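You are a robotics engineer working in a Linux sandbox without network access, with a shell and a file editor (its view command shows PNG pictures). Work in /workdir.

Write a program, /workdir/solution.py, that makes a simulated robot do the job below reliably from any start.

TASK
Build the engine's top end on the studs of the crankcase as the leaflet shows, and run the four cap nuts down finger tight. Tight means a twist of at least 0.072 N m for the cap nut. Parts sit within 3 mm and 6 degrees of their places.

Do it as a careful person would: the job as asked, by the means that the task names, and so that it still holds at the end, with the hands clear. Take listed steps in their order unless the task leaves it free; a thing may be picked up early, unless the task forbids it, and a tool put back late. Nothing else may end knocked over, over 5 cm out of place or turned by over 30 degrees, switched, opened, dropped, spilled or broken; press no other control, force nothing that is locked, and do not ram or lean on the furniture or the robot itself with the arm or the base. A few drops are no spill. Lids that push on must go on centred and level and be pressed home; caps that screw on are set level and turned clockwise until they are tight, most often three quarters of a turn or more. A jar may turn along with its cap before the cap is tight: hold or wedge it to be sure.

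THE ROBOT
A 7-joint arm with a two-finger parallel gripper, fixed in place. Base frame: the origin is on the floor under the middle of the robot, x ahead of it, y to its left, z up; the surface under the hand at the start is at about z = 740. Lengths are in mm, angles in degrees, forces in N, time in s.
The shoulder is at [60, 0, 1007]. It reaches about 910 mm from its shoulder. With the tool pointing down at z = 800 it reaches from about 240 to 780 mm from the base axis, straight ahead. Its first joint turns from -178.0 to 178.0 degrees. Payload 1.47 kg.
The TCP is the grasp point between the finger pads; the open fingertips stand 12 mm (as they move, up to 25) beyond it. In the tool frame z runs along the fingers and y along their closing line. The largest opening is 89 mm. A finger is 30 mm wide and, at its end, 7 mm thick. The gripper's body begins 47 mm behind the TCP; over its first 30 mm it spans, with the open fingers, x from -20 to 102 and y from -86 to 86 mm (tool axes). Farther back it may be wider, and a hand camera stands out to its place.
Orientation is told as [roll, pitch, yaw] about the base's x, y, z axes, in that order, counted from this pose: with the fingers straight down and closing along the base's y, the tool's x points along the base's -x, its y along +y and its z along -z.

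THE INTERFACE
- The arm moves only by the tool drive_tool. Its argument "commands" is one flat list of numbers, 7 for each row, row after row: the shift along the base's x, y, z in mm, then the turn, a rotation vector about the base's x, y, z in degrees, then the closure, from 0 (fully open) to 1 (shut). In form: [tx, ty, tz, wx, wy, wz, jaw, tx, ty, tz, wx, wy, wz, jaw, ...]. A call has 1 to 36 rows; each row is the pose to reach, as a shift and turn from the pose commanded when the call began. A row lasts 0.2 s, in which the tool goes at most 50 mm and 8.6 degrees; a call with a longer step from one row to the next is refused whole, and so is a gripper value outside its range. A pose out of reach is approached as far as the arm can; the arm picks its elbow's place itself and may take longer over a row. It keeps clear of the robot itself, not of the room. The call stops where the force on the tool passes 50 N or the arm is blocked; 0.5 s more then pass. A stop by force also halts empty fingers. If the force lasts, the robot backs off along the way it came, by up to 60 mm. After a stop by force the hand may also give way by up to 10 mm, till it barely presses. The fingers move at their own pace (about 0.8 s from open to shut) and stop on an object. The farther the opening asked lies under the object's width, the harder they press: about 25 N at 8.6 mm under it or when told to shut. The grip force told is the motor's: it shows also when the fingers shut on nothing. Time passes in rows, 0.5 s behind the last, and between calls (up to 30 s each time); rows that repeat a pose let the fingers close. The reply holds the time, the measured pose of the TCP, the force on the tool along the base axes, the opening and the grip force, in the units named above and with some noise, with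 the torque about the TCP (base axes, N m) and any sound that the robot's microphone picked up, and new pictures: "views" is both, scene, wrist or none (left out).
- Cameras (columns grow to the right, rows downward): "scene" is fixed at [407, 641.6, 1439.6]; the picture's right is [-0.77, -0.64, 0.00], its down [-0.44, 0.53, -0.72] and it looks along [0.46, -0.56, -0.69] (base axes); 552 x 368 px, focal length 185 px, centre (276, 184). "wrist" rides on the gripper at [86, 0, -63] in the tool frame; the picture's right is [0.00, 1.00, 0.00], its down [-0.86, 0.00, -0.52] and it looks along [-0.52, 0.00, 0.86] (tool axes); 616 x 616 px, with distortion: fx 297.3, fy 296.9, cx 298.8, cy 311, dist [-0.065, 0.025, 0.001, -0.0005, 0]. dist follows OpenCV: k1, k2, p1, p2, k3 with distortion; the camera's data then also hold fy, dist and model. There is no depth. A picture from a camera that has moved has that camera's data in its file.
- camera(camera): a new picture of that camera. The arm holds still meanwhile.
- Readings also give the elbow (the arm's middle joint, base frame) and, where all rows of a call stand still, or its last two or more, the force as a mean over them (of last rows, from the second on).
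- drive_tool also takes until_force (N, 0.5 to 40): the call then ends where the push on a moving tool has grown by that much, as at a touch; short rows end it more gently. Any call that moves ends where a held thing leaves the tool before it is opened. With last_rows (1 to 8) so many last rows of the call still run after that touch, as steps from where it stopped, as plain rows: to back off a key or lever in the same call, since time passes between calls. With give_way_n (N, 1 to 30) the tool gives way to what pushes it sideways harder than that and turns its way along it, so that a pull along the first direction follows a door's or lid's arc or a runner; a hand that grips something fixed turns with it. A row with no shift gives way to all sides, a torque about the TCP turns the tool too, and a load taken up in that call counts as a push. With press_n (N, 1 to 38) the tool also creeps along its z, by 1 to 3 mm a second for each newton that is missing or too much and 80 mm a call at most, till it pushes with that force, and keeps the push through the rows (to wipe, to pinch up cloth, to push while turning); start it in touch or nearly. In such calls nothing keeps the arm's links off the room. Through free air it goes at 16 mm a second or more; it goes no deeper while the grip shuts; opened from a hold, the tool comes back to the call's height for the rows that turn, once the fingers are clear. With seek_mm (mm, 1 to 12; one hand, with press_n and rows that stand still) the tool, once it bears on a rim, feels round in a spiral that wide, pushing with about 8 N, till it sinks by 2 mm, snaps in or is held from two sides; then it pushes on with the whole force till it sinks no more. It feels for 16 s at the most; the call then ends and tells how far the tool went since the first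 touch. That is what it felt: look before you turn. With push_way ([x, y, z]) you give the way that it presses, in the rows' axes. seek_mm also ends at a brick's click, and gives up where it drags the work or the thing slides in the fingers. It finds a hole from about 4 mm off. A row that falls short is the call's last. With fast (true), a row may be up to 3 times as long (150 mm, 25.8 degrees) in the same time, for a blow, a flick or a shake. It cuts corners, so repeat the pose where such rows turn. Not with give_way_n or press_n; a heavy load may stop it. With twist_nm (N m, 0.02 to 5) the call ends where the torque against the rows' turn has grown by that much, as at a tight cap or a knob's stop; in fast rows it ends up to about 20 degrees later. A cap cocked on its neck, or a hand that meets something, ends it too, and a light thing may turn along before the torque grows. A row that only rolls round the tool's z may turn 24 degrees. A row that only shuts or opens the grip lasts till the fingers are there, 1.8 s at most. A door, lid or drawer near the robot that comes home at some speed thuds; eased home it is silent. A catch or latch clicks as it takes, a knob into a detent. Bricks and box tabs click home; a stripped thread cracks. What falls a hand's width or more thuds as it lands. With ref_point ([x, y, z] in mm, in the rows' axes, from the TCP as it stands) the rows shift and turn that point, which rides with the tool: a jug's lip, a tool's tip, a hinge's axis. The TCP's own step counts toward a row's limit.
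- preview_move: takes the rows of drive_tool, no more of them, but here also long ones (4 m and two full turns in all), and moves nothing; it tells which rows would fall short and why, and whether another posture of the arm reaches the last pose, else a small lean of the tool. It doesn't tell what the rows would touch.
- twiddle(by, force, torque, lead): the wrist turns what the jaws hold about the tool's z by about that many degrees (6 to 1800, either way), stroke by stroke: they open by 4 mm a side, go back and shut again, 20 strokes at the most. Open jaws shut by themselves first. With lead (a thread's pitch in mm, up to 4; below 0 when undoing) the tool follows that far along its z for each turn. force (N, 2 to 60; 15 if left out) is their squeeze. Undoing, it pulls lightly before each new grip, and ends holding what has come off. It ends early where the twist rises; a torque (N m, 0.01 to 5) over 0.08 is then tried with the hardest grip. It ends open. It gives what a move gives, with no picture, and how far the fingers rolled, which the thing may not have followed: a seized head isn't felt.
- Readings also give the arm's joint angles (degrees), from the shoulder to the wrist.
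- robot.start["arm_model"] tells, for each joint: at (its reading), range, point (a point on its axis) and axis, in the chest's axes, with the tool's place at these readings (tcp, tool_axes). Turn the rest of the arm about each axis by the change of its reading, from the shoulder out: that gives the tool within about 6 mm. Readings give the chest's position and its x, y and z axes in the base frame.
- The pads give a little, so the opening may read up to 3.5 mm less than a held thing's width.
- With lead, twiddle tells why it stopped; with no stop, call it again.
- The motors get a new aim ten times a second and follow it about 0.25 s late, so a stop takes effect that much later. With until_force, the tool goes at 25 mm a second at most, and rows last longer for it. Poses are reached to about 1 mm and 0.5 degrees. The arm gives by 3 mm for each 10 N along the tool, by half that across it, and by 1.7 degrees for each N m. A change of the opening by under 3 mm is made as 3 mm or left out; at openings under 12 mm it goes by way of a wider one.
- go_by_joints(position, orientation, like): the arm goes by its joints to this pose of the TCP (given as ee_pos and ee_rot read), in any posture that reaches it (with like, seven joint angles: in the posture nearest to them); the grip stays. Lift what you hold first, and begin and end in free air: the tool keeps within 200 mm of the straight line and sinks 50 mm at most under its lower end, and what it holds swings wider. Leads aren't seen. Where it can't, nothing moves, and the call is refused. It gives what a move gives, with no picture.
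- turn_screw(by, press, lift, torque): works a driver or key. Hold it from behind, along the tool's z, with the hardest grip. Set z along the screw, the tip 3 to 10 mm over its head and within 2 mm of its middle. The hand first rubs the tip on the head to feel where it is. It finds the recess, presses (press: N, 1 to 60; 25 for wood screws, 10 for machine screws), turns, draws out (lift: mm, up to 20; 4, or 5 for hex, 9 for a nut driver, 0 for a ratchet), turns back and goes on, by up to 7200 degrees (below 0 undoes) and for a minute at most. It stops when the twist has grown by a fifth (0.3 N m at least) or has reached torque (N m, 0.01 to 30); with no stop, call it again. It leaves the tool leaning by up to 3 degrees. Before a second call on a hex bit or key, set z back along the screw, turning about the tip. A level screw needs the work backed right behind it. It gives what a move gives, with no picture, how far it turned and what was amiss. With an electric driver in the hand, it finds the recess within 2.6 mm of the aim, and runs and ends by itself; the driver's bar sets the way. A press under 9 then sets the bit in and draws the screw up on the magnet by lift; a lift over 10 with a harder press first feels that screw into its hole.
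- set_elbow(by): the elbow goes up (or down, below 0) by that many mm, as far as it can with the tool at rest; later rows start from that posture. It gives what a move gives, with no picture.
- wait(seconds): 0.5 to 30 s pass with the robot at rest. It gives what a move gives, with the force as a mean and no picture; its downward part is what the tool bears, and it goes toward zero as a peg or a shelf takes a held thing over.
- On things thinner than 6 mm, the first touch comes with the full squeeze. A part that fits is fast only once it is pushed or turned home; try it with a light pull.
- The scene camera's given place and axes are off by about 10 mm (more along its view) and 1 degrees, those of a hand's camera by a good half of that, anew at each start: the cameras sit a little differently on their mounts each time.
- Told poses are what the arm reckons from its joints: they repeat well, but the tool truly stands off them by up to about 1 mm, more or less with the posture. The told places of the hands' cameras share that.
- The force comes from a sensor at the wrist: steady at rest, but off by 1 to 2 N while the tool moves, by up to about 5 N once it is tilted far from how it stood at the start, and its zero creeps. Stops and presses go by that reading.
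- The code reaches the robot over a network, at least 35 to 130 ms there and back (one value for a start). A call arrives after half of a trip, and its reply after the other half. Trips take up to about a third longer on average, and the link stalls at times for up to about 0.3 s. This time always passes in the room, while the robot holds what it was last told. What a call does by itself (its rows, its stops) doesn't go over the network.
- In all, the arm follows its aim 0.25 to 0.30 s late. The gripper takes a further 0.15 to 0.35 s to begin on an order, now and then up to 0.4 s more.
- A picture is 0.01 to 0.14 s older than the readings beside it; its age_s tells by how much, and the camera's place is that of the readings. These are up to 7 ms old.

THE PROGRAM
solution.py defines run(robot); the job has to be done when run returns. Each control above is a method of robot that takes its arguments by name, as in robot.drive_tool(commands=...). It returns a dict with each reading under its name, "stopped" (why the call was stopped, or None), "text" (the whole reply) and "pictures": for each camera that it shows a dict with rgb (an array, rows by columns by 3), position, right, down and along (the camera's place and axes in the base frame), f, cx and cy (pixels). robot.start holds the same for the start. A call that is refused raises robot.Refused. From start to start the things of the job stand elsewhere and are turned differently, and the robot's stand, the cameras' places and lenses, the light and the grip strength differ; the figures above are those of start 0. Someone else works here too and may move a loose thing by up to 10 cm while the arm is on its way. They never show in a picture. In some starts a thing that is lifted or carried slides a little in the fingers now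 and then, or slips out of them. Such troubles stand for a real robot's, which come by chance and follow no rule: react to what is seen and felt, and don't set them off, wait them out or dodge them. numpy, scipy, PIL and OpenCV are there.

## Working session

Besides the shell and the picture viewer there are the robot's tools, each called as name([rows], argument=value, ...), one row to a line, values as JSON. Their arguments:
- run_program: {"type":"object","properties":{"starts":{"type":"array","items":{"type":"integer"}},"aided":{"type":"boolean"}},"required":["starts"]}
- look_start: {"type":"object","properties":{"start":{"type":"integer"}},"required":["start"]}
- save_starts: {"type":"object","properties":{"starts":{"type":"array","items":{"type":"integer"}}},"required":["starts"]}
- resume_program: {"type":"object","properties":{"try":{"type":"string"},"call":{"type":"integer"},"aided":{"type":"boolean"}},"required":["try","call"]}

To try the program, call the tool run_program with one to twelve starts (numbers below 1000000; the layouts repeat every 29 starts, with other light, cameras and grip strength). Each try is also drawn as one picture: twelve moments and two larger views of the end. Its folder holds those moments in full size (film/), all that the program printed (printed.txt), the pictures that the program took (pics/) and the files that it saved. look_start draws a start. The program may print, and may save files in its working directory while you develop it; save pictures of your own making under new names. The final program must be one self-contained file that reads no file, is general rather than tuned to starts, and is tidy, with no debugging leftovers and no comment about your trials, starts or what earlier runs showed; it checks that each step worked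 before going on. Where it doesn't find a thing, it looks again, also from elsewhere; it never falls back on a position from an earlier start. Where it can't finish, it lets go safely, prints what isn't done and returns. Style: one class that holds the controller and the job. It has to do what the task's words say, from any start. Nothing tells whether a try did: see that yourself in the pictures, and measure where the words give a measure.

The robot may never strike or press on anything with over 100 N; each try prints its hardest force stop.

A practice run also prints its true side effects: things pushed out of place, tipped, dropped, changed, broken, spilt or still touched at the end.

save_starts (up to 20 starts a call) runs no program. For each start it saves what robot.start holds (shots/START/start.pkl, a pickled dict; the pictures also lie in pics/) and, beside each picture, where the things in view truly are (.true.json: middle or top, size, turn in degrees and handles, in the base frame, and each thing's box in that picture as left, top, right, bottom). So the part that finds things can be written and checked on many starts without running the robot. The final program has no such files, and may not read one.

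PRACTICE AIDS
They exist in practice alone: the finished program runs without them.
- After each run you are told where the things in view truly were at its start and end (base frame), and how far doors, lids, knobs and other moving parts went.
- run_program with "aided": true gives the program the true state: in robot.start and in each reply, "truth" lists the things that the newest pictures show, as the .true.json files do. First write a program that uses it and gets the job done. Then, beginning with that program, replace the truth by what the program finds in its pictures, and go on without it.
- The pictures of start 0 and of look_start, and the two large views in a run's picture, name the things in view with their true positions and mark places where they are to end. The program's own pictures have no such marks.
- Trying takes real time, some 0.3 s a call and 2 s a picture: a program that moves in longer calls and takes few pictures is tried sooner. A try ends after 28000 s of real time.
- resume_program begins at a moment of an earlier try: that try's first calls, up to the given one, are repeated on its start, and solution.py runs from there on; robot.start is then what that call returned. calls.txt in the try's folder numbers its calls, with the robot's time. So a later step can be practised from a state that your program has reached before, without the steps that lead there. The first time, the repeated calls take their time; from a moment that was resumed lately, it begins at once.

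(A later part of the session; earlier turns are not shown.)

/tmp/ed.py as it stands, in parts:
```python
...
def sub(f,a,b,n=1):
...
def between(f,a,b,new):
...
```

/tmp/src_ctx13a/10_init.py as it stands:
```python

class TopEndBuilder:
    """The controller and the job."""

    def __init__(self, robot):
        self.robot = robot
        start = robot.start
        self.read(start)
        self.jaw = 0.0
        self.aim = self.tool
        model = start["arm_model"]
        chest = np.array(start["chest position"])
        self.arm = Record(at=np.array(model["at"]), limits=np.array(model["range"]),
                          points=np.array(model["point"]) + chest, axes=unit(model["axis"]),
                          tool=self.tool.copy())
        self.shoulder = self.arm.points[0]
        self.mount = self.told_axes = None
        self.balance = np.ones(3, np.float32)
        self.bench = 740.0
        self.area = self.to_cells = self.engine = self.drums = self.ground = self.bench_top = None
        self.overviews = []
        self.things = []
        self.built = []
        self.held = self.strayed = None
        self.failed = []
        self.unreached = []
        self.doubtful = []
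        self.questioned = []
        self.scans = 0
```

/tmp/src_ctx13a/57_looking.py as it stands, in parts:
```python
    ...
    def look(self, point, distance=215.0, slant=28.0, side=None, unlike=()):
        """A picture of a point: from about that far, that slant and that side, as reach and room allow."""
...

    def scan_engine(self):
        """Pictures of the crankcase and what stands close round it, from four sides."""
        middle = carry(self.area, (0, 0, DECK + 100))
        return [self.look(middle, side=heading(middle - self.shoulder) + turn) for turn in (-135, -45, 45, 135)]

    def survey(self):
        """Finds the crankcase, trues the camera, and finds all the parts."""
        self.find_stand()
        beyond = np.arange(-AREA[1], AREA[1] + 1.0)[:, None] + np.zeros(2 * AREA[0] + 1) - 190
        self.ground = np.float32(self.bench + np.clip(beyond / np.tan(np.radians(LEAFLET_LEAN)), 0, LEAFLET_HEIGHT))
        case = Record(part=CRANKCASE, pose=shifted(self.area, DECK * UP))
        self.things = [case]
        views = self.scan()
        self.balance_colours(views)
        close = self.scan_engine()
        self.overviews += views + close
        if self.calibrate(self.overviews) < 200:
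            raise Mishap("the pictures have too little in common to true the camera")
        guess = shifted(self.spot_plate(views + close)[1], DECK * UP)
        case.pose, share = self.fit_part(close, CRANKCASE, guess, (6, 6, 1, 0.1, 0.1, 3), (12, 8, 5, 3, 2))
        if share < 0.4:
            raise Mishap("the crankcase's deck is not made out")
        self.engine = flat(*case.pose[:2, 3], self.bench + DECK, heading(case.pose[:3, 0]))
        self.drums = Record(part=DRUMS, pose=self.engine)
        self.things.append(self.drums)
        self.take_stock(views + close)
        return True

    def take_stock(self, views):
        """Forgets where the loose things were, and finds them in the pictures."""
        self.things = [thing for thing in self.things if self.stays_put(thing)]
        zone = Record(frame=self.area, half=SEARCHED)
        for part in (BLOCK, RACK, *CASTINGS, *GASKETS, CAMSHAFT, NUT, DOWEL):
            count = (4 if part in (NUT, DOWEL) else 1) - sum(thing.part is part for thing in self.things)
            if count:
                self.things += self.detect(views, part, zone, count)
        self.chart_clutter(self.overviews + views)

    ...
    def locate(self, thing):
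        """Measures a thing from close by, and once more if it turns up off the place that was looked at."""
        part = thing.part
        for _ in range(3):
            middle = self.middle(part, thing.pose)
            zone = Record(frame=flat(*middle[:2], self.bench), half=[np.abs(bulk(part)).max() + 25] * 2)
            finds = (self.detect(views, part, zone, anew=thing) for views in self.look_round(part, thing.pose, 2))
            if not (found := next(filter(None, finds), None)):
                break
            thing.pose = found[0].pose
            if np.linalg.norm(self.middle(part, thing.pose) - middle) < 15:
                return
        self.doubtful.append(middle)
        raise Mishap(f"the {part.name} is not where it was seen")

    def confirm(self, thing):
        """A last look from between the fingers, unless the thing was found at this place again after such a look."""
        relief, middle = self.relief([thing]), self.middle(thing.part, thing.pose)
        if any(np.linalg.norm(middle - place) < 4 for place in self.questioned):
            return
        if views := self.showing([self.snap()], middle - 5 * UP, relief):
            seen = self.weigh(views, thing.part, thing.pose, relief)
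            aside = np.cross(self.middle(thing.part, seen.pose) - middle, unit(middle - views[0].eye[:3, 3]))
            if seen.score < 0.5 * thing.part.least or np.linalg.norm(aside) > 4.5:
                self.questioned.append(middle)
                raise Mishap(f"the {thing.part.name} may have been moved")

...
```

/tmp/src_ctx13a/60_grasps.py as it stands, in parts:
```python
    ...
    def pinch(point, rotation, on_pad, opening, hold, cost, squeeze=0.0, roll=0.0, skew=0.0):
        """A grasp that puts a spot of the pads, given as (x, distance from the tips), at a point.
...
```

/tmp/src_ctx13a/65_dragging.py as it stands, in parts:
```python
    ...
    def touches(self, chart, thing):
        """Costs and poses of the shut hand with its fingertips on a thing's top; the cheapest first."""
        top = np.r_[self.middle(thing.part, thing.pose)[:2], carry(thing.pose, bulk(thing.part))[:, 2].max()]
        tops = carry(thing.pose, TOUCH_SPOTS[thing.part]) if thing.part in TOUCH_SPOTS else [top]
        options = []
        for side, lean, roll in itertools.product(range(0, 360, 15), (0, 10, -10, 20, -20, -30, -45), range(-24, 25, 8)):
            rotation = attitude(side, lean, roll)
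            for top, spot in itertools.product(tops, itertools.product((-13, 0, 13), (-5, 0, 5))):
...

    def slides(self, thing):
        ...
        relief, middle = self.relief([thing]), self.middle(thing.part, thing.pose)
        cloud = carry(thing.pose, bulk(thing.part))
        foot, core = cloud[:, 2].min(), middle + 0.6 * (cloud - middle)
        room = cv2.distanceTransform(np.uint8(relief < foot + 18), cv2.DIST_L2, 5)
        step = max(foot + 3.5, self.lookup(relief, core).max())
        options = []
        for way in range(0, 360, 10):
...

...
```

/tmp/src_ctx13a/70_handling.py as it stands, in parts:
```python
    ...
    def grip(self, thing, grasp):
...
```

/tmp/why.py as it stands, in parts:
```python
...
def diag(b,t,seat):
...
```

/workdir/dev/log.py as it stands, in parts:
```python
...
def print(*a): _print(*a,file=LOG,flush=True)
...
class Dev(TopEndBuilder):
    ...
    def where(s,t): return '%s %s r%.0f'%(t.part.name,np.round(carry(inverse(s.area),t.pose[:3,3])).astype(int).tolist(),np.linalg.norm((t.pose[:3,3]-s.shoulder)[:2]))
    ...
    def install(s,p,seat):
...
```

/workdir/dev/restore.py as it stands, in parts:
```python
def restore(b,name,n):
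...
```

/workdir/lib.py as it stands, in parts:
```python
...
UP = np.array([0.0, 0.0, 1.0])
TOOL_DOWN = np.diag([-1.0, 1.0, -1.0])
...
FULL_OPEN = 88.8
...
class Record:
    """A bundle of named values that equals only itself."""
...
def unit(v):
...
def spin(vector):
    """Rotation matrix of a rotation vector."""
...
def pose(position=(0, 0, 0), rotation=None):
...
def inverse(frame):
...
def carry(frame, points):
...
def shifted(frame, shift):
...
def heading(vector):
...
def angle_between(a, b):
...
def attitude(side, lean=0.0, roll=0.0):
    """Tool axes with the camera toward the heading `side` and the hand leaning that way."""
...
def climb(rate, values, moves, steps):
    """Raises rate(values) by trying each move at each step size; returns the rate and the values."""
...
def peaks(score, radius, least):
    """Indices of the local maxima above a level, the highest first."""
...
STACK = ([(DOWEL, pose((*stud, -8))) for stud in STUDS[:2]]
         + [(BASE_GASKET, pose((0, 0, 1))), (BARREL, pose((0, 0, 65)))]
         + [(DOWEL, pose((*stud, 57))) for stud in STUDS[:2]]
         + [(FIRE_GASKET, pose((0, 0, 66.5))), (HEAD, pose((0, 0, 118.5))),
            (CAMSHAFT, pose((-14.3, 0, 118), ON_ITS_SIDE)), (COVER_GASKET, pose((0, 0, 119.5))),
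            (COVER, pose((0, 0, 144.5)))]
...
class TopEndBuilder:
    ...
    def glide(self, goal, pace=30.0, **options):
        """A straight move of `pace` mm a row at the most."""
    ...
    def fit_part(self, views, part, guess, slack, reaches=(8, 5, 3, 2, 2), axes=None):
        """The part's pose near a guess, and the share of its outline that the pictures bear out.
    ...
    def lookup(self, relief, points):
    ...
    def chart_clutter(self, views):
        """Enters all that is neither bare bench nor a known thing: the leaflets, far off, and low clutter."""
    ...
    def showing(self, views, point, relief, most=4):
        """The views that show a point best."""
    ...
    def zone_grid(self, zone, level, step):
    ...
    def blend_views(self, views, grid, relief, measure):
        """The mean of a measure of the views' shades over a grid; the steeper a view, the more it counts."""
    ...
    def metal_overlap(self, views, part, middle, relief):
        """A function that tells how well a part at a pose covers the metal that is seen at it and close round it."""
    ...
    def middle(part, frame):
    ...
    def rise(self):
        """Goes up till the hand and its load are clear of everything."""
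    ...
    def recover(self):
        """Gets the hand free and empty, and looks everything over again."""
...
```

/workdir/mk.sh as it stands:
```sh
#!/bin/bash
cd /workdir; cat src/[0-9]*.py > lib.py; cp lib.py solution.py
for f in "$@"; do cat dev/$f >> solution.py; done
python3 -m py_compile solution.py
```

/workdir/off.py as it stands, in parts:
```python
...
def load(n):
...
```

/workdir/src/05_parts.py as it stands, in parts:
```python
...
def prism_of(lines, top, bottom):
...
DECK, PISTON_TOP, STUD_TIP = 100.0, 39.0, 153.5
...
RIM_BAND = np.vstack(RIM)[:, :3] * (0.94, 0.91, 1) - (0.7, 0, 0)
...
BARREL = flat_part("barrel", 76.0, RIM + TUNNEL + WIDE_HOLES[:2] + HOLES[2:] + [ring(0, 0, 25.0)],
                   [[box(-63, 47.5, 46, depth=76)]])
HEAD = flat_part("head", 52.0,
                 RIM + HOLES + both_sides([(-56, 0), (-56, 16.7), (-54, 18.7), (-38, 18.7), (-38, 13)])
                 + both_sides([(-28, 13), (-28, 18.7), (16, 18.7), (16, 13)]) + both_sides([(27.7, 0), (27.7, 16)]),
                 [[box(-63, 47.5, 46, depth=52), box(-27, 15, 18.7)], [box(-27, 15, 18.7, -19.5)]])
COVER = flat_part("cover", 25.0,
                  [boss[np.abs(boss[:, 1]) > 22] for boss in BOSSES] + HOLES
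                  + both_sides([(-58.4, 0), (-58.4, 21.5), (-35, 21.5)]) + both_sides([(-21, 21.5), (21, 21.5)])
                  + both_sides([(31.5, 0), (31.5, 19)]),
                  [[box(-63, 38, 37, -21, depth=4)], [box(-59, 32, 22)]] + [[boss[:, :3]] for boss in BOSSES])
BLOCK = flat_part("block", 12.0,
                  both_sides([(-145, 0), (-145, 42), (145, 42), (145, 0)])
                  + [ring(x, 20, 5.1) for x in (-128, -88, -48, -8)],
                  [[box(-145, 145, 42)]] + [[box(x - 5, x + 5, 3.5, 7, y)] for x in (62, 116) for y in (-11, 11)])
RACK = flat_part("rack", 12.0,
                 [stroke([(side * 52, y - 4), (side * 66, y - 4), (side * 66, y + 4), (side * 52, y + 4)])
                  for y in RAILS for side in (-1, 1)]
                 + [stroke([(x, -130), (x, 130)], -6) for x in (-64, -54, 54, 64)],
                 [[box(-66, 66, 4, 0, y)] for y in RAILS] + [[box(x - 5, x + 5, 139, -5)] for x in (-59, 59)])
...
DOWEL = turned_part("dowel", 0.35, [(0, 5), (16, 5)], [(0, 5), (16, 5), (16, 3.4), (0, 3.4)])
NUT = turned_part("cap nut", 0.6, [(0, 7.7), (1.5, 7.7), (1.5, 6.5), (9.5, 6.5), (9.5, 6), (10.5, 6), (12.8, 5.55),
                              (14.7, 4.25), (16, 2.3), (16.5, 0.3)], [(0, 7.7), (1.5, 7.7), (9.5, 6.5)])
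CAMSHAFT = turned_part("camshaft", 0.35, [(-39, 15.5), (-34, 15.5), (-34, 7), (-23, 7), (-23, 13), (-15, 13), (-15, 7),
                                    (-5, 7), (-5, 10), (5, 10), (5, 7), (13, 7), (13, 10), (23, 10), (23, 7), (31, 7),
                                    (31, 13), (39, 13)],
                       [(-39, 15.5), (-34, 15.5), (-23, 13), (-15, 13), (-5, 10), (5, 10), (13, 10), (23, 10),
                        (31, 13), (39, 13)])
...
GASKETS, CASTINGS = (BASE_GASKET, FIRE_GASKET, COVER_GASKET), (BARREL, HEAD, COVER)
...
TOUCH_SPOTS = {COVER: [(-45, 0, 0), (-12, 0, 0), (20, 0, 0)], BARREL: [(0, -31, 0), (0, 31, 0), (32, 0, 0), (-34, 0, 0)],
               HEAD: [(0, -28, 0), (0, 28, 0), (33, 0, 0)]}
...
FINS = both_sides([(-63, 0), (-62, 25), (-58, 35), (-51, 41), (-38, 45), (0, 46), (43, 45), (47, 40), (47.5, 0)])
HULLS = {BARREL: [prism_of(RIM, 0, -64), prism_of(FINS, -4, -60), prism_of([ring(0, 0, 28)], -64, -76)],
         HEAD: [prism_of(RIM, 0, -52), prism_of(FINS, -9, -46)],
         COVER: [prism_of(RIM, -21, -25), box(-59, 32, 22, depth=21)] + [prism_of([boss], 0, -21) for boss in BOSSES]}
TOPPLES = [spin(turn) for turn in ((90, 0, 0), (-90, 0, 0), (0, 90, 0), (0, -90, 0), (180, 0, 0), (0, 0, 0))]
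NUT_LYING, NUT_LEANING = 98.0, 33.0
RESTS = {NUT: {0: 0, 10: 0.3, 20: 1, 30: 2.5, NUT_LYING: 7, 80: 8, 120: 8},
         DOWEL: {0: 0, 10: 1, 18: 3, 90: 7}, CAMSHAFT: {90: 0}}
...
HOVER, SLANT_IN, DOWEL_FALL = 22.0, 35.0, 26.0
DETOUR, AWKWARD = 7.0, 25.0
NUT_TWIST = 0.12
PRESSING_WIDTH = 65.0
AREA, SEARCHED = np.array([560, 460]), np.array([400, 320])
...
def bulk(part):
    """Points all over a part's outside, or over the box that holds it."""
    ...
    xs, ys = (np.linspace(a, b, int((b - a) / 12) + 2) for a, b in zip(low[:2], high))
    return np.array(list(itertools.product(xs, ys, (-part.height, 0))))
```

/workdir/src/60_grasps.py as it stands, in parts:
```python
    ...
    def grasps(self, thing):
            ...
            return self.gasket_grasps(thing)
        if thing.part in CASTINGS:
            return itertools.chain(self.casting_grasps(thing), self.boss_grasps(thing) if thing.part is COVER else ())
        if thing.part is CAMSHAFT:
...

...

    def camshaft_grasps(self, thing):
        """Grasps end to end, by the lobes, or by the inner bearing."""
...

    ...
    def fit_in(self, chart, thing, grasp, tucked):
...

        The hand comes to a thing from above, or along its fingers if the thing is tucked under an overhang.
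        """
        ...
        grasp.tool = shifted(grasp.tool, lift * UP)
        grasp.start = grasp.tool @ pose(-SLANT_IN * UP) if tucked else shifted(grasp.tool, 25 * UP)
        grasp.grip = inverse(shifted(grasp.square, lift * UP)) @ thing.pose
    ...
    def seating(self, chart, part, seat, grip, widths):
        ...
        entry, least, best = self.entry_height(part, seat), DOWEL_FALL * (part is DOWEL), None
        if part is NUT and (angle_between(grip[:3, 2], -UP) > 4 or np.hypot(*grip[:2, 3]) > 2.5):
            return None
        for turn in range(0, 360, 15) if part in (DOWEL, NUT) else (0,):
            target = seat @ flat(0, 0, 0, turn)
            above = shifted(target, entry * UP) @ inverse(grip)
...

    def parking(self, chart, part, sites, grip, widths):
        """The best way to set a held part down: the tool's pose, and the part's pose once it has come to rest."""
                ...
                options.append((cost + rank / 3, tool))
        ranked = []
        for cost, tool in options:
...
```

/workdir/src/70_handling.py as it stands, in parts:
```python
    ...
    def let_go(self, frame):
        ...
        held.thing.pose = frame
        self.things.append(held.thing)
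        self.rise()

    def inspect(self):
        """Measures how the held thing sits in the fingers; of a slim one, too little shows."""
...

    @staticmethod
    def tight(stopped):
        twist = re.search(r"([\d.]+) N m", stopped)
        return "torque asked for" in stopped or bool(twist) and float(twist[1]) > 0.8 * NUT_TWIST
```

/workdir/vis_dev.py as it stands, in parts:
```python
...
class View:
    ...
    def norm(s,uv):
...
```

```bash
cd /workdir; cat > /tmp/e2.py <<'E'
import sys; sys.path.insert(0,'/tmp')
from ed import *
sub('05_parts.py','prism_of(FINS, -9, -46)','prism_of(FINS, -11, -49)')
sub('05_parts.py','TOPPLES = [','''UNDERSIDES = {BARREL: [((0, 0, -71), way, 72, 56) for way in (0, 90)], HEAD: [((-59.4, 0, -45), 90, 14, 7.4)],
              COVER: [((-59.4, 0, -22), 90, 22, 7.4)]}
TOPPLES = [''')
sub('05_parts.py','''class TopEndBuilder:''' if False else '''    return np.array(list(itertools.product(xs, ys, (-part.height, 0))))
''','''    return np.array(list(itertools.product(xs, ys, (-part.height, 0))))


def tilted(thing, least):
    """Whether a thing is a casting that is tilted by more than so much."""
    return thing.part in CASTINGS and angle_between(thing.pose[:3, 2], UP) > least
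''')
sub('05_parts.py','NUT_TWIST = 0.12\n','ASKEW, TOPPLED = 12.0, 55.0\nNUT_TWIST = 0.12\n')
# looking
between('57_looking.py','    def scan_engine','    def survey','''    def look_about(self, point, **options):
        return [self.look(point, side=heading(point - self.shoulder) + turn, **options) for turn in (-135, -45, 45, 135)]

    def scan_engine(self):
        """Pictures of the crankcase and what stands close round it, from four sides."""
        return self.look_about(carry(self.area, (0, 0, DECK + 100)))

''')
between('57_looking.py','        for part in (BLOCK, RACK, *CASTINGS','        self.chart_clutter(self.overviews + views)','''        for finder, parts in ((self.detect, (BLOCK, RACK, *CASTINGS)), (self.detect_toppled, CASTINGS),
                              (self.detect, (*GASKETS, CAMSHAFT, NUT, DOWEL))):
            for part in parts:
                if count := (4 if part in (NUT, DOWEL) else 1) - sum(thing.part is part for thing in self.things):
                    self.things += finder(views, part, zone, count)
''')
sub('57_looking.py','''            if not (found := next(filter(None, finds), None)):
                break
''','''            found = None if tilted(thing, TOPPLED) else next(filter(None, finds), None)
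            if not found and tilted(thing, ASKEW):
                views = self.look_about(carry(thing.pose, bulk(part)).mean(0), distance=260, slant=35)
                found = self.detect_toppled(views, part, zone, anew=thing)
            if not found:
                break
''')
sub('57_looking.py','if any(np.linalg.norm(middle - place) < 4 for place in self.questioned):','if tilted(thing, TOPPLED) or any(np.linalg.norm(middle - place) < 4 for place in self.questioned):')
sub('10_init.py','self.area = self.to_cells = self.engine = self.drums = self.ground = self.bench_top = None','self.area = self.to_cells = self.engine = self.drums = self.ground = None\n        self.bench_top = np.zeros(2 * AREA[::-1] + 1, np.uint8)')
# grasps
sub('60_grasps.py','''        if thing.part in CASTINGS:
            return itertools.chain''','''        if tilted(thing, TOPPLED):
            return self.underside_grasps(thing) if tilted(thing, 130) else self.face_grasps(thing)
        if thing.part in CASTINGS:
            return itertools.chain''')
sub('60_grasps.py','    def camshaft_grasps','''    def face_grasps(self, thing):
        """Grasps of a casting that lies on a side or an end, by its top and bottom faces."""
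        part, axis = thing.part, thing.pose[:3, 2]
        for side, lean in itertools.product((0, 180), (0, 15, -15, 30, -30, -45)):
            along = unit(np.cross(axis, UP))
            rotation = np.c_[along, axis, np.cross(along, axis)] @ attitude(side, lean)
            back = -rotation[:, 2] @ thing.pose[:3, :3]
            reach = 22 if part is BARREL else np.max(RIM_BAND @ back) - 13
            yield self.pinch(carry(thing.pose, reach * back - part.height / 2 * UP), rotation, (0, 10),
                             min(part.height + 20, FULL_OPEN), part.height, abs(lean) / 10)

    def underside_grasps(self, thing):
        """Grasps of a casting that lies on its top: by the barrel's spigot, or by the wall of the chain tunnel."""
        for (point, way, opening, hold), side in itertools.product(UNDERSIDES[thing.part], (0, 180)):
            yield self.pinch(carry(thing.pose, point), thing.pose[:3, :3] @ TOOL_DOWN @ attitude(way + side), (0, 5),
                             opening, hold, 0)

    def camshaft_grasps''')
sub('60_grasps.py','grasp.start = grasp.tool @ pose(-SLANT_IN * UP) if tucked else shifted(grasp.tool, 25 * UP)',
'''slanting = tucked or tilted(thing, ASKEW)
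        grasp.start = grasp.tool @ pose(-SLANT_IN * UP) if slanting else shifted(grasp.tool, 25 * UP)''')
sub('60_grasps.py','or along its fingers if the thing is tucked under an overhang.','or along its fingers if the thing is tilted or under an overhang.')
sub('60_grasps.py','''np.hypot(*grip[:2, 3]) > 2.5):
            return None''','''np.hypot(*grip[:2, 3]) > 2.5):
            return None
        if part in CASTINGS and not self.by_its_top(grip):
            return None''')
between('60_grasps.py','    def parking','        ranked = []','''    @staticmethod
    def by_its_top(grip):
        return angle_between(grip[:3, 2], -UP) < TOPPLED

    def poises(self, part, grip):
        """Costs and turns of the hand for setting a part down; a toppled casting is left to tip over toward upright."""
        axis = TOOL_DOWN @ grip[:3, 2]
        if part in CASTINGS and not self.by_its_top(grip):
            turns = [spin((roll, 0, 0)) for roll in (-80, -66, -58, 58, 66, 80)]
            return [(abs(max(angle_between(turn @ axis, UP), 25) - 25) / 5, turn) for turn in turns
                    if angle_between(turn @ axis, UP) < angle_between(axis, UP) - 50]
        hinge = unit(np.cross(axis, UP) + (0, 1e-6, 0))
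        return [(cost, spin(hinge * (angle_between(axis, UP) - tilt))) for tilt, cost in RESTS.get(part, {0: 0}).items()]

    def parking(self, chart, part, sites, grip, widths):
        """The best way to set a held part down: the tool's pose, and the part's pose once it has come to rest."""
        shape, options = np.vstack(HULLS.get(part, [bulk(part)])), []
        for rank, site in enumerate(sites):
            if part.tint:
                options.append((np.linalg.norm(site[:3, 3] - self.shoulder) / 200 - 2, site @ inverse(grip)))
                continue
            for (cost, turn), side in itertools.product(self.poises(part, grip), range(0, 360, 45)):
                tool = pose(rotation=spin(side * UP) @ turn @ TOOL_DOWN)
                cloud = carry(tool @ grip, shape)
                foot = np.r_[(cloud.min(0) + cloud.max(0))[:2] / 2, cloud[:, 2].min()]
                options.append((cost + rank / 3, shifted(tool, site[:3, 3] - foot)))
''')
sub('65_dragging.py','''        top = np.r_[self.middle(thing.part, thing.pose)[:2], carry(thing.pose, bulk(thing.part))[:, 2].max()]
        tops = carry(thing.pose, TOUCH_SPOTS[thing.part]) if thing.part in TOUCH_SPOTS else [top]
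''','''        cloud = carry(thing.pose, bulk(thing.part))
        tops = [np.r_[(cloud.mean(0) if thing.part in CASTINGS else self.middle(thing.part, thing.pose))[:2], cloud[:, 2].max()]]
        if thing.part in CASTINGS and not tilted(thing, TOPPLED):
            tops = carry(thing.pose, TOUCH_SPOTS[thing.part])
''')
sub('70_handling.py','''        self.things.append(held.thing)
        self.rise()''','''        self.things.append(held.thing)
        if held.thing.part in CASTINGS and not self.by_its_top(held.grip):
            self.glide(self.aim @ pose(-60 * UP), 5, until_force=20)
        self.rise()''')
E
python /tmp/e2.py
cat > src/52_toppled.py <<'E'

    def screens(self, without):
        """A relief of what hides a casting or is as grey as one: the tall things, and all beyond the bench."""
        relief = self.relief([without])
        return np.where((relief > self.bench + 23) | (self.bench_top == 0), relief + 20, np.float32(self.bench))

    def detect_toppled(self, views, part, zone, count=1, anew=None):
        """Looks for a casting that has fallen over, by its silhouette."""
        screens, grid, found = self.screens(anew), self.zone_grid(zone, part.height / 2, 4), []
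        metal = self.blend_views(views, grid, screens, casting_of) * (self.lookup(screens, grid) == self.bench)
        for top in peaks(cv2.GaussianBlur(metal, (0, 0), 6), 15, 0.35)[:3]:
            if len(near := self.showing(views, grid[top], screens)) > 1:
                fits = [self.face_up(near, part, *fit) for fit in self.fit_silhouette(near, part, grid[top], screens)]
                self.fits = sorted(fits, key=first)[::-1]
                found += [Record(part=part, pose=frame, score=score, relaid=0) for score, frame in fits if score > 0.62]
        return sorted(found, key=lambda thing: -thing.score)[:count]

    def fit_silhouette(self, views, part, middle, screens):
        """Tries each face of a casting downward, then lets the best fits tilt as they would on something low."""
        overlap, cloud = self.metal_overlap(views, part, middle, screens), np.vstack(HULLS[part])

        def placed(rotation, values):
            rotation = spin(values[3:]) @ rotation
            turned = cloud @ rotation.T
            foot = np.r_[(turned.min(0) + turned.max(0))[:2] / 2, turned[:, 2].min()]
            return pose(np.r_[middle[:2], self.bench] + values[:3] - foot, rotation)

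        def tried(rotation, values, moves, steps):
            def rate(trial):
                return overlap(placed(rotation, trial)) - max(-trial[2], trial[2] - 12, 0) / 100

            return *climb(rate, values, np.diag([1, 1, 1, 1.3, 1.3, 1.3])[moves], steps), rotation

        fits = [tried(spin(yaw * UP) @ topple, np.zeros(6), [0, 1, 5], (10, 5))
                for topple in TOPPLES for yaw in range(0, 360, 45)]
        fits = [tried(rotation, values, slice(None), (6, 4, 3, 2, 1, 1))
                for _, values, rotation in sorted(fits, key=first)[-12:]]
        return [(score, placed(rotation, values)) for score, values, rotation in fits]

    def face_up(self, views, part, score, frame):
        """Amends a silhouette's score and pose by the lines of the top face, in the views that would show them."""
        facing = [view for view in views if angle_between(view.eye[:3, 3] - frame[:3, 3], frame[:3, 2]) < 72]
        if not facing:
            return score, frame
        fitted, share = self.fit_part(facing, part, frame, (2, 2, 2, 3, 3, 3))
        self.last=share
        return score + 0.1 * (share - 0.5), fitted if share > 0.6 else frame
E
./mk.sh log.py; python /tmp/t1.py
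```

```text
044_start133 0 ['crankcase', "the crankcase's round ends", 'block', 'rack', 'head', 'cover', 'dowel', 'dowel', 'base gasket'] 4.477246522903442
0.819 [470.56 133.54 794.02] [0.03 1.   0.02] 47.84509475230779
0.819 [470.91 133.78 794.72] [0.03 1.   0.02] 47.84015468531948
0.818 [470.85 133.69 794.55] [0.02 1.   0.02] 47.919790675388946
    0.368 [228.01 215.49 795.49] [-1.  0.  0.] 45
    0.362 [226.91 217.52 785.94] [ 0.03  1.   -0.  ] 44
    0.356 [235.4  225.07 795.49] [-1.  0.  0.] -134
    0.352 [234.18 227.37 785.97] [ 0. -1.  0.] -134
    0.35 [215.27 228.23 785.97] [ 0. -1.  0.] 45
044_start133 12 ['crankcase', "the crankcase's round ends", 'dowel', 'dowel', 'base gasket', 'block', 'rack', 'head', 'cover'] 5.398182392120361
0.777 [472.45 134.68 796.95] [0.01 1.   0.02] 48.38316340589831
0.773 [471.9  132.71 794.78] [-0.01  1.    0.03] 48.90581874527028
0.771 [471.87 132.6  794.66] [-0.01  1.    0.03] 48.938638249720114
    0.475 [1010.7  209.2  786.9] [ 0.05 -1.   -0.02] -135
    0.473 [1001.63  218.34  786.74] [ 0.04 -1.   -0.02] -135
    0.46 [1030.28  199.53  782.31] [-0.07  0.05 -1.  ] -12
    0.46 [1031.64  199.28  781.16] [ 0.    0.03 -1.  ] 44
    0.457 [1013.32  217.15  781.59] [ 0.06 -0.02 -1.  ] -22
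054_start185 0 ['crankcase', "the crankcase's round ends", 'dowel', 'dowel', 'base gasket', 'barrel', 'block', 'rack', 'cover', 'dowel', 'dowel', 'fire ring gasket'] 1.477795124053955
0.897 [ 239.27 -450.7   786.27] [ 0. -1. -0.] 71.69690450508278
0.897 [ 239.29 -450.59  786.54] [ 0. -1. -0.] 71.7137862213481
0.896 [ 239.28 -450.68  786.34] [ 0. -1. -0.] 71.69273481698347
    0.897 [ 239.27 -450.7   786.27] [ 0. -1. -0.] 72
    0.897 [ 239.29 -450.59  786.54] [ 0. -1. -0.] 72
    0.896 [ 239.28 -450.68  786.34] [ 0. -1. -0.] 72
    0.858 [ 238.81 -450.37  786.01] [-0.  1.  0.] -108
    0.845 [ 239.38 -451.37  787.59] [-0.05  1.   -0.01] -112
054_start185 12 ['crankcase', "the crankcase's round ends", 'dowel', 'dowel', 'base gasket', 'barrel', 'dowel', 'dowel', 'fire ring gasket', 'block', 'rack', 'cover'] 1.4786162376403809
0.871 [ 239.61 -450.8   787.22] [0.01 1.   0.01] -108.60941831103051
0.867 [ 239.5  -450.35  787.54] [0.04 1.   0.05] -109.449878397783
0.867 [ 239.5  -450.54  787.82] [0.04 1.   0.05] -109.60675149515225
    0.871 [ 239.61 -450.8   787.22] [0.01 1.   0.01] -109
    0.867 [ 239.5  -450.35  787.54] [0.04 1.   0.05] -109
    0.867 [ 239.5  -450.54  787.82] [0.04 1.   0.05] -110
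    0.866 [ 239.47 -450.43  787.67] [0.05 1.   0.05] -110
    0.852 [ 239.97 -450.06  788.52] [ 0.07 -1.   -0.03] 73
```

```bash
cd /workdir; cat dev/x.py; grep -n -B6 -A4 "head has left" runs/054_start185/log.txt | cut -c1-200; grep -n -B6 -A4 "barrel has left" runs/044_start133/log.txt | cut -c1-200; sed -n 488,496p runs/054_start185/calls.txt | cut -c1-150
```

```text
def run(robot):
    cv2.setNumThreads(1)
    b=Dev(robot)
    restore(b,*(('050_start26',41) if robot.start['ee_pos'][1]>330 else ('050_start27',49)))
    try: b.persist(b.tidy,b.recover,14)
    except Exception: print(traceback.format_exc())
84- 947 == head #470 real 908
85- 959   locate head [166, -19, 53] r474 moved 0.7 
86- 959   take head lean 0 roll 0 open 38 cost 0.4 seat 
87- 975   confirm 0.88 [0.  0.1 0.1] 
88- 984   held w26.9
89-      #493 drive z1078.1 F[0.0, -0.1, 0.5] w0.0 stopped in row 5: the held thing left the tool; the commanded pose is now the measured one {"joints allow a turn about the tool's z of": [190.0, -150
90:the head has left the fingers; trying again
91-1043 stock bk0.99 rk0.76 cr0.90 ct0.86 ct0.62 ct0.89 ct0.79 ct0.73 ct0.71
92-1072 stock bk0.98 rk0.70 cr0.88 ct0.88 ct0.62 ct0.89 ct0.81 ct0.78 ct0.71
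93-1091   fitted 0.40 [ 0.3  0.2 -0.5] tilt 3.8
94-1096   fitted 0.39 [ 0.1  0.3 41.8] tilt 4.2
52- 655   take barrel lean -0 roll -1 open 37 cost 4.2 seat 
53- 669   confirm 0.92 [-0.3  0.3  0.2] true-est [-1.   0.1 -0.1] tilt 0/1 yaw 0.4
54- 680   held w25.7
55- 688   inspect [ 0.1 -0.1  0.4] [-0.6 -0.2 -0.9] true-est [-1.  -0.4 -0.7] tilt 0/0 yaw -0.1
56-there is no place to set the barrel down; trying again
57-      #326 drive z1013.6 F[0.6, 0.7, 0.1] w0.0 stopped in row 19: the held thing left the tool; the commanded pose is now the measured one {"joints allow a turn about the tool's z of": [130.0, -220
58:the barrel has left the fingers; trying again
59- 789 stock bk0.79 rk0.73 hd0.97 cr0.95 ft0.86 ct0.88 ct0.49 ct0.90 ct0.88 ct0.83 ct0.69 dl0.65 dl0.64
60- 832 stock bk0.78 rk0.74 hd0.97 cr0.96 ft0.86 ct0.90 ct0.68 ct0.90 ct0.90 ct0.84 ct0.60 dl0.73 dl0.69
61- 866   fitted 0.42 [ 0.7  0.6 54.6] tilt 2.5
62- 872   fitted 0.38 [ 0.1  0.5 34.1] tilt 3.7
488 981.7 s drive_tool
489 983.2 s drive_tool
490 984.2 s drive_tool
491 986.5 s drive_tool
492 987.9 s drive_tool
493 991.8 s drive_tool
494 993.0 s drive_tool
495 993.9 s drive_tool
496 999.0 s drive_tool
```

```bash
cd /workdir; cat > dev/x.py <<'E'
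def run(robot):
    cv2.setNumThreads(1)
    b=Dev(robot)
    restore(b,*(('054_start185',497) if robot.start['t']>900 else ('044_start133',330)))
    try:
        b.recover()
        part,seat=STACK[len(b.built)]
        b.install(part,b.engine@seat)
    except Exception: print(traceback.format_exc())
E
./mk.sh log.py restore.py x.py; python - <<'E'
import pickle
for n,c in (('054_start185',497),('044_start133',330)):
    D=pickle.load(open('/workdir/runs/%s/meta.pk'%n,'rb')); m=[m for m in D['meta'] if m['n']<=c][-1]; print(m['n'],m['tag'],[(k,x) for k,p,x in m['things']])
E
```

```text
496 scan [('crankcase', False), ("the crankcase's round ends", False), ('dowel', True), ('dowel', True), ('base gasket', True), ('barrel', True), ('block', False), ('rack', False), ('cover', False), ('cover gasket', False), ('camshaft', False), ('cap nut', False), ('cap nut', False), ('cap nut', False), ('dowel', True), ('dowel', True), ('cap nut', False), ('fire ring gasket', True)]
330 scan [('crankcase', False), ("the crankcase's round ends", False), ('block', False), ('rack', False), ('head', False), ('cover', False), ('fire ring gasket', False), ('cover gasket', False), ('camshaft', False), ('cap nut', False), ('cap nut', False), ('cap nut', False), ('dowel', False), ('dowel', False), ('dowel', True), ('dowel', True), ('cap nut', False), ('base gasket', True)]
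```

resume_program(try="054_start185", call=493, aided=true)

```text
start 185: the program ran to its end; ended at 2498 s after 513 calls; force stops 0; side effects: top head on the floor; picture: runs/055_start185/film.png
truly, at the start (base frame, mm): new cylinder barrel middle [43.0, -480.0, 778.0], turned -139.0 degrees; new cylinder head middle [212.0, -445.0, 766.0], turned -16.0 degrees; finned cam cover middle [322.0, -563.0, 752.0], turned -39.0 degrees; base gasket middle [399.0, -56.0, 753.0], turned -131.0 degrees; fire ring gasket middle [484.0, -128.0, 753.0], turned -131.0 degrees; cover gasket middle [569.0, -201.0, 753.0], turned -131.0 degrees; hollow dowel middle [515.0, -467.0, 748.0], turned -127.0 degrees; hollow dowel middle [549.0, -416.0, 748.0], turned 78.0 degrees; hollow dowel middle [442.0, -427.0, 748.0], turned 131.0 degrees; new camshaft middle [486.0, -271.0, 755.0], turned -141.0 degrees; cap nut middle [399.0, -47.0, 748.0], turned -100.0 degrees; cap nut middle [555.0, -181.0, 762.0], turned 134.0 degrees; cap nut middle [244.0, -303.0, 748.0], turned -138.0 degrees; cap nut middle [511.0, -92.0, 762.0], turned 95.0 degrees; dowel block middle [238.0, -228.0, 749.0], turned -135.0 degrees
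truly, at the end (base frame, mm): new cylinder barrel middle [345.0, -334.0, 867.0], turned -136.0 degrees; finned cam cover middle [322.0, -563.0, 752.0], turned -39.0 degrees; fire ring gasket middle [348.0, -331.0, 906.0], turned -136.0 degrees; cover gasket middle [569.0, -201.0, 753.0], turned -131.0 degrees; hollow dowel middle [341.0, -301.0, 905.0], turned 147.0 degrees; hollow dowel middle [338.0, -378.0, 905.0], turned 155.0 degrees; new camshaft middle [486.0, -271.0, 755.0], turned -141.0 degrees; cap nut middle [555.0, -181.0, 762.0], turned 134.0 degrees; cap nut middle [244.0, -303.0, 748.0], turned -138.0 degrees; cap nut middle [15.0, -492.0, 748.0], turned -91.0 degrees; dowel block middle [238.0, -228.0, 749.0], turned -135.0 degrees; gasket rest middle [484.0, -129.0, 746.0], turned -131.0 degrees
truly, parts that move: brown mailer left inner wall turns from 90 (shut) to 0 (open) degrees: 0 at the start, 0 to 0 on the way, 0 at the end; brown mailer left wall top turns from 90 (shut) to 0 (open) degrees: 0 at the start, 0 to 0 on the way, 0 at the end; brown mailer left outer wall turns from 90 (shut) to 0 (open) degrees: -0 at the start, -0 to -0 on the way, -0 at the end; brown mailer left front ear turns from 90 (shut) to 0 (open) degrees: -0 at the start, -0 to -0 on the way, -0 at the end; brown mailer left lid wing turns from 90 (shut) to 0 (open) degrees: 0 at the start, 0 to 0 on the way, 0 at the end; brown mailer left back ear turns from 90 (shut) to 0 (open) degrees: 0 at the start, 0 to 0 on the way, 0 at the end
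```

```bash
cd /workdir; head -40 runs/055_start185/log.txt | cut -c1-220; sed -n 20,70p runs/055_start185/moves.txt | cut -c1-230
```

```text
1044 stock bk0.91 rk0.77 cr0.92 ct0.86 ct0.60 ct0.89 ct0.80 ct0.69 ct0.69
1074 stock bk0.97 rk0.81 cr0.89 ct0.85 ct0.59 ct0.87 ct0.82 ct0.80 ct0.69
1074 == head #36 real 653
no head is in sight; trying again
1158 stock bk0.82 rk0.74 cr0.89 ct0.81 ct0.60 ct0.86 ct0.83 ct0.79 ct0.69
1196 stock bk0.91 rk0.76 cr0.89 ct0.84 ct0.61 ct0.89 ct0.84 ct0.78 ct0.70
no head is in sight; trying again
1265 stock bk0.99 rk0.69 cr0.87 ct0.86 ct0.63 ct0.88 ct0.80 ct0.74 ct0.73
1296 stock bk0.97 rk0.73 cr0.87 ct0.87 ct0.61 ct0.86 ct0.81 ct0.80 ct0.73
no head is in sight; trying again
1378 stock bk0.94 rk0.75 cr0.90 ct0.82 ct0.58 ct0.87 ct0.81 ct0.73 ct0.70
1412 stock bk0.97 rk0.72 cr0.90 ct0.81 ct0.59 ct0.89 ct0.81 ct0.81 ct0.71
no head is in sight; trying again
1479 stock bk0.94 rk0.71 cr0.87 ct0.85 ct0.62 ct0.87 ct0.81 ct0.74 ct0.69
1511 stock bk0.98 rk0.70 cr0.88 ct0.86 ct0.61 ct0.89 ct0.82 ct0.81 ct0.69
no head is in sight; trying again
1590 stock bk0.90 rk0.75 cr0.90 ct0.87 ct0.60 ct0.87 ct0.80 ct0.78 ct0.64
1629 stock bk0.92 rk0.76 cr0.89 ct0.85 ct0.60 ct0.87 ct0.83 ct0.79 ct0.66
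no head is in sight; trying again
1696 stock bk0.92 rk0.71 cr0.86 ct0.83 ct0.57 ct0.89 ct0.82 ct0.76 ct0.68
1727 stock bk0.98 rk0.69 cr0.87 ct0.86 ct0.56 ct0.90 ct0.83 ct0.81 ct0.70
no head is in sight; trying again
1803 stock bk0.88 rk0.77 cr0.89 ct0.88 ct0.58 ct0.85 ct0.82 ct0.75 ct0.61
1840 stock bk0.98 rk0.76 cr0.89 ct0.86 ct0.59 ct0.87 ct0.85 ct0.77 ct0.70
no head is in sight; trying again
1915 stock bk0.92 rk0.83 cr0.91 ct0.87 ct0.60 ct0.90 ct0.79 ct0.65 ct0.66
1945 stock bk0.97 rk0.82 cr0.89 ct0.87 ct0.59 ct0.88 ct0.78 ct0.72 ct0.69
no head is in sight; trying again
2020 stock bk0.95 rk0.72 cr0.89 ct0.77 ct0.64 ct0.87 ct0.80 ct0.74 ct0.68
2057 stock bk0.98 rk0.75 cr0.89 ct0.83 ct0.63 ct0.90 ct0.83 ct0.80 ct0.69
no head is in sight; trying again
2124 stock bk0.94 rk0.68 cr0.87 ct0.87 ct0.58 ct0.89 ct0.80 ct0.73 ct0.74
2157 stock bk0.99 rk0.73 cr0.89 ct0.87 ct0.61 ct0.85 ct0.84 ct0.80 ct0.73
no head is in sight; trying again
2249 stock bk0.92 rk0.75 cr0.89 ct0.84 ct0.61 ct0.90 ct0.83 ct0.80 ct0.70
2284 stock bk0.95 rk0.72 cr0.86 ct0.84 ct0.62 ct0.90 ct0.82 ct0.80 ct0.71
no head is in sight; trying again
2349 stock bk0.95 rk0.70 cr0.89 ct0.84 ct0.61 ct0.87 ct0.82 ct0.77 ct0.69
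2381 stock bk0.99 rk0.73 cr0.89 ct0.85 ct0.62 ct0.88 ct0.83 ct0.81 ct0.70
no head is in sight; trying again
20 drive_tool 3 {} t 1027.4 [423.6, -490.9, 1022.2] [0.0, 21.2, 57.3] F [0.4, -0.3, 1.7] w 26.9 0.1 q [-61.0, 23.1, 19.3, 81.8, -29.5, 74.1, 87.0]
21 drive_tool 1 {'views': 'wrist'} t 1028.2 [423.6, -490.4, 1022.3] [-0.1, 21.2, 57.5] F [0.27, -0.3, 1.76] w 26.9 0.0 q [-61.1, 23.0, 19.4, 82.0, -29.5, 74.0, 86.9]
22 drive_tool 20 {} t 1033.9 [326.4, -608.0, 1021.0] [0.1, 21.4, -177.2] F [-0.1, -0.8, 0.3] w 26.9 0.1 q [-101.2, 43.1, 49.2, 63.4, -12.1, 75.9, -64.3]
23 go_by_joints 0 {'position': [325.57846878411897, -608.3595970630462, 1021.5476527986998], 'orientation': [0.0, 21.200000000000003, -177.21880102909148], 'like': [-73.42377499468293, 35.142992859636735, 0.012677243649839033, 62.
24 drive_tool 1 {'views': 'wrist'} t 1037.3 [325.6, -608.4, 1021.2] [0.2, 21.2, -177.1] F [0.05, -0.87, 0.25] w 26.9 0.1 q [-73.4, 35.1, 0.0, 62.7, 21.1, 77.5, -80.1]
25 drive_tool 22 {} t 1042.6 [128.9, -455.1, 1024.5] [3.5, 17.7, 40.7] F [1.1, 0.2, 1.4] w 26.9 0.0 q [-52.5, -7.5, -19.6, 117.4, -21.9, 67.6, 75.8]
26 drive_tool 2 {} t 1043.6 [113.0, -439.3, 1021.3] [-0.2, 21.2, 28.0] F [0.2, 0.2, 1.9] w 26.9 0.0 q [-53.6, -11.5, -18.1, 122.3, -26.7, 67.1, 90.6]
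27 drive_tool 1 {'views': 'wrist'} t 1044.5 [113.0, -439.2, 1021.4] [-0.1, 21.2, 28.1] F [0.33, 0.06, 1.7] w 26.9 0.2 q [-53.6, -11.5, -18.1, 122.3, -26.7, 67.2, 90.6]
28 drive_tool 2 {} t 1058.2 [113.1, -439.3, 1071.1] [-0.1, 21.2, 28.2] F [0.8, 0.0, 1.3] w 26.9 0.0 q [-53.1, -12.4, -17.5, 115.2, -25.6, 74.8, 87.9]
29 drive_tool 9 {} t 1060.7 [323.6, -333.7, 1053.6] [-0.3, 1.4, -4.8] F [-0.2, -0.5, 0.8] w 26.9 0.1 q [-44.6, -9.9, -5.9, 113.2, -2.3, 77.5, 135.0]
30 drive_tool 1 {'views': 'wrist'} t 1061.5 [323.7, -333.7, 1053.6] [-0.2, 1.4, -4.7] F [0.34, -0.15, 0.65] w 26.9 0.1 q [-44.6, -9.9, -5.9, 113.1, -2.2, 77.5, 134.8]
31 drive_tool 13 {} t 1064.9 [342.2, -357.3, 1053.0] [0.0, 1.3, 85.5] F [0.6, -0.3, 0.7] w 26.9 0.1 q [-38.6, -5.7, -12.0, 109.2, -2.2, 75.4, 44.5]
32 drive_tool 1 {'views': 'wrist'} t 1065.7 [342.1, -357.1, 1053.2] [0.0, 1.4, 85.3] F [0.53, -0.27, 0.66] w 26.9 0.1 q [-38.6, -5.8, -12.0, 109.2, -2.2, 75.4, 44.7]
33 drive_tool 9 {} t 1068.3 [361.9, -347.9, 1053.5] [0.1, 1.0, 145.5] F [0.0, -0.5, 0.7] w 26.9 0.1 q [-34.7, -4.7, -13.8, 108.0, -1.0, 75.5, -13.7]
34 drive_tool 1 {'views': 'wrist'} t 1069.2 [361.9, -347.9, 1053.7] [0.0, 1.1, 145.3] F [-0.16, -0.49, 0.78] w 26.9 0.1 q [-34.7, -4.8, -13.8, 108.0, -1.0, 75.5, -13.6]
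35 drive_tool 18 {} t 1073.6 [346.5, -315.2, 1053.3] [0.1, 1.3, -94.8] F [0.3, -0.2, 0.7] w 26.9 0.1 q [-31.1, -10.1, -15.6, 113.1, -1.7, 77.5, -131.4]
36 drive_tool 1 {'views': 'wrist'} t 1074.4 [346.7, -315.1, 1053.4] [0.1, 1.3, -94.8] F [0.4, -0.16, 0.68] w 26.9 0.1 q [-31.1, -10.2, -15.6, 113.1, -1.7, 77.4, -131.2]
37 drive_tool 22 {} t 1095.2 [383.2, -15.0, 1045.2] [27.4, 13.7, 147.8] F [0.7, -0.8, 2.6] w 26.9 0.1 q [-28.2, -30.8, 36.5, 130.6, -12.2, 81.3, 41.4]
38 drive_tool 7 {} t 1097.5 [361.2, 52.1, 1057.1] [-0.3, 41.4, 104.1] F [1.1, -0.9, 2.5] w 26.9 0.1 q [-15.3, -40.3, 41.5, 136.5, -16.2, 79.2, 97.3]
39 go_by_joints 0 {'position': [361.22820562067386, 52.24393023736165, 1058.0256968157746], 'orientation': [0.0, 41.20000000000001, 104.42972682547234], 'like': [39.21903294206007, -27.20207077604463, -0.0015260303511804483, 133.7
40 drive_tool 2 {} t 1100.5 [361.1, 51.5, 1008.0] [0.2, 41.2, 104.4] F [0.8, -1.2, 3.0] w 26.9 0.0 q [35.3, -25.7, 2.4, 140.4, -36.4, 85.3, 122.7]
41 drive_tool 1 {'views': 'wrist'} t 1101.3 [360.8, 51.8, 1008.0] [0.2, 41.1, 104.5] F [0.88, -1.18, 2.96] w 26.9 0.1 q [35.4, -25.8, 2.4, 140.5, -36.3, 85.2, 122.6]
42 drive_tool 1 {} t 1102.3 [360.6, 51.8, 1032.7] [0.1, 41.1, 104.6] F [0.7, -0.9, 3.2] w 26.9 0.1 q [35.1, -26.9, 2.9, 137.5, -35.9, 88.5, 120.2]
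43 drive_tool 22 {} t 1107.4 [564.7, -131.4, 1016.5] [-7.3, 12.7, -146.2] F [0.0, -0.7, -0.5] w 26.9 0.0 q [22.2, 9.9, -46.5, 101.3, 22.8, 72.7, -65.5]
44 drive_tool 3 {} t 1108.6 [583.4, -198.0, 1021.2] [-0.2, 21.2, -131.6] F [0.3, -0.4, -0.5] w 26.9 0.0 q [10.3, 15.9, -45.0, 95.8, 33.9, 72.9, -92.0]
45 go_by_joints 0 {'position': [583.4302270154768, -198.39286777985257, 1021.5476527987012], 'orientation': [0.0, 21.199999999999992, -131.69838639997286], 'like': [-28.577592940119068, 11.390357082001168, 0.013393823581385482, 97
46 drive_tool 1 {'views': 'wrist'} t 1111.2 [582.9, -198.4, 1021.2] [-0.1, 21.1, -131.8] F [0.09, -0.34, -0.53] w 26.9 0.0 q [-28.4, 11.5, -0.3, 97.0, 22.3, 68.2, -84.6]
47 drive_tool 22 {} t 1116.4 [467.5, -330.0, 1016.8] [3.6, 17.5, 84.2] F [0.6, -0.4, 1.8] w 26.9 0.0 q [-17.3, 5.2, -15.4, 105.2, -17.4, 66.1, 70.4]
48 drive_tool 2 {} t 1117.4 [458.8, -340.9, 1021.6] [-0.1, 20.9, 70.5] F [0.7, -0.4, 2.2] w 26.9 0.1 q [-16.7, 4.8, -16.3, 105.5, -20.8, 66.2, 84.5]
49 drive_tool 1 {'views': 'wrist'} t 1118.3 [458.7, -341.4, 1021.4] [0.0, 20.9, 70.6] F [0.69, -0.28, 2.04] w 26.9 0.1 q [-16.8, 4.9, -16.3, 105.5, -20.8, 66.2, 84.3]
50 drive_tool 1 {} t 1119.3 [459.2, -341.3, 1045.5] [0.0, 21.1, 70.6] F [0.1, -1.1, 2.0] w 26.9 0.1 q [-16.6, 4.4, -16.2, 102.2, -20.6, 69.8, 83.3]
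51 drive_tool 22 {} t 1124.3 [277.8, -152.6, 1045.6] [-0.2, 20.9, -147.0] F [0.0, -0.9, -0.2] w 26.9 0.0 q [-3.0, -59.6, -32.4, 145.5, -10.2, 77.7, -55.7]
52 set_elbow 0 {'by': 51.40299318610164} t 1125.6 [278.2, -152.6, 1046.2] [0.0, 21.4, -147.0] F [0.0, -0.6, -0.4] w 26.9 0.0 q [-18.3, -53.2, -23.6, 145.8, 1.0, 76.4, -67.6]
53 drive_tool 1 {} t 1126.5 [278.2, -152.7, 1020.7] [-0.1, 21.4, -147.0] F [0.2, -0.7, -0.3] w 26.9 0.1 q [-18.7, -53.6, -24.8, 150.0, 0.2, 72.8, -68.6]
54 drive_tool 1 {'views': 'wrist'} t 1127.4 [278.3, -152.6, 1021.1] [0.0, 21.4, -147.0] F [0.08, -0.72, -0.32] w 26.9 0.0 q [-18.7, -53.6, -24.8, 150.0, 0.2, 72.8, -68.5]
55 drive_tool 22 {} t 1132.6 [169.4, -274.5, 1018.5] [4.6, 15.0, 65.4] F [0.5, -0.2, 1.3] w 26.9 0.0 q [-33.4, -43.5, -17.3, 144.5, -28.1, 78.0, 75.0]
56 drive_tool 4 {} t 1134.0 [147.4, -290.5, 1021.0] [0.1, 21.4, 38.4] F [0.4, 0.1, 1.5] w 26.9 0.0 q [-41.8, -39.8, -12.0, 143.6, -29.8, 77.7, 97.6]
57 go_by_joints 0 {'position': [147.58038995097667, -290.412239677844, 1021.5476527987006], 'orientation': [3.1805546814635168e-15, 21.200000000000003, 38.61231363293648], 'like': [-57.76568929469846, -39.04025968325496, -0.002096
58 drive_tool 1 {'views': 'wrist'} t 1136.1 [147.5, -290.8, 1021.2] [0.0, 21.4, 38.6] F [0.69, 0.04, 1.45] w 26.9 0.1 q [-57.7, -39.0, 0.0, 144.4, -22.3, 73.4, 90.0]
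59 drive_tool 22 {} t 1141.3 [342.9, -439.5, 1025.0] [-4.0, 17.5, 179.3] F [-0.1, -1.4, 0.4] w 26.9 0.0 q [-34.0, 5.6, -31.8, 104.0, 22.0, 68.9, -73.1]
60 drive_tool 2 {} t 1142.4 [358.8, -457.1, 1020.9] [0.1, 21.3, -168.0] F [-0.3, -0.9, 0.1] w 26.9 0.0 q [-36.5, 10.1, -31.0, 100.2, 28.0, 69.2, -88.6]
61 drive_tool 1 {'views': 'wrist'} t 1143.3 [358.8, -456.9, 1020.8] [0.0, 21.3, -167.9] F [0.0, -0.87, -0.13] w 26.9 0.0 q [-36.5, 10.1, -31.0, 100.2, 28.0, 69.3, -88.6]
62 drive_tool 22 {} t 1148.5 [239.0, -578.2, 1016.9] [4.0, 17.7, 50.7] F [0.7, -0.1, 1.6] w 26.9 0.2 q [-24.7, 32.1, -57.1, 83.7, 10.6, 70.0, 51.4]
63 drive_tool 2 {} t 1149.5 [226.7, -591.1, 1022.2] [0.0, 21.3, 36.7] F [0.3, 0.5, 1.4] w 26.9 0.2 q [-24.4, 35.1, -60.2, 81.9, 11.2, 69.8, 63.3]
64 go_by_joints 0 {'position': [226.84779041796102, -590.44381065764, 1021.5476527987016], 'orientation': [6.3611093629270335e-15, 21.200000000000017, 36.68345326660267], 'like': [-66.89012870506406, 22.56099914656606, -0.01224404
65 drive_tool 1 {'views': 'wrist'} t 1152.4 [226.9, -590.9, 1020.9] [0.2, 21.3, 36.6] F [0.68, -0.19, 1.77] w 26.9 0.0 q [-64.4, 22.8, -3.2, 81.5, -20.6, 71.7, 82.0]
66 drive_tool 19 {} t 1157.1 [50.7, -415.0, 1021.4] [0.2, 21.3, 157.6] F [-0.3, -0.7, 0.8] w 26.9 0.1 q [-87.3, -16.7, -13.0, 127.9, 18.9, 64.8, -85.0]
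67 drive_tool 1 {'views': 'wrist'} t 1158.0 [50.8, -415.2, 1021.3] [0.1, 21.2, 157.5] F [-0.05, -0.92, 0.54] w 26.9 0.1 q [-87.3, -16.6, -12.9, 127.8, 18.8, 64.8, -84.9]
68 drive_tool 2 {} t 1174.1 [51.1, -414.3, 1071.0] [0.1, 21.2, 157.5] F [0.0, -0.2, 0.6] w 26.9 0.0 q [-86.6, -17.7, -13.4, 120.8, 17.4, 72.3, -81.8]
69 drive_tool 22 {} t 1179.1 [303.2, -347.0, 1054.1] [0.7, -0.3, 8.9] F [-0.4, -0.3, 0.6] w 26.9 0.2 q [-89.9, -12.3, 31.1, 113.5, 7.0, 77.7, 110.1]
70 drive_tool 2 {} t 1180.2 [323.3, -334.1, 1053.8] [-0.2, 1.2, -4.6] F [0.0, -0.6, 0.3] w 26.9 0.0 q [-89.6, -12.3, 34.5, 113.1, 6.0, 77.7, 127.5]
```

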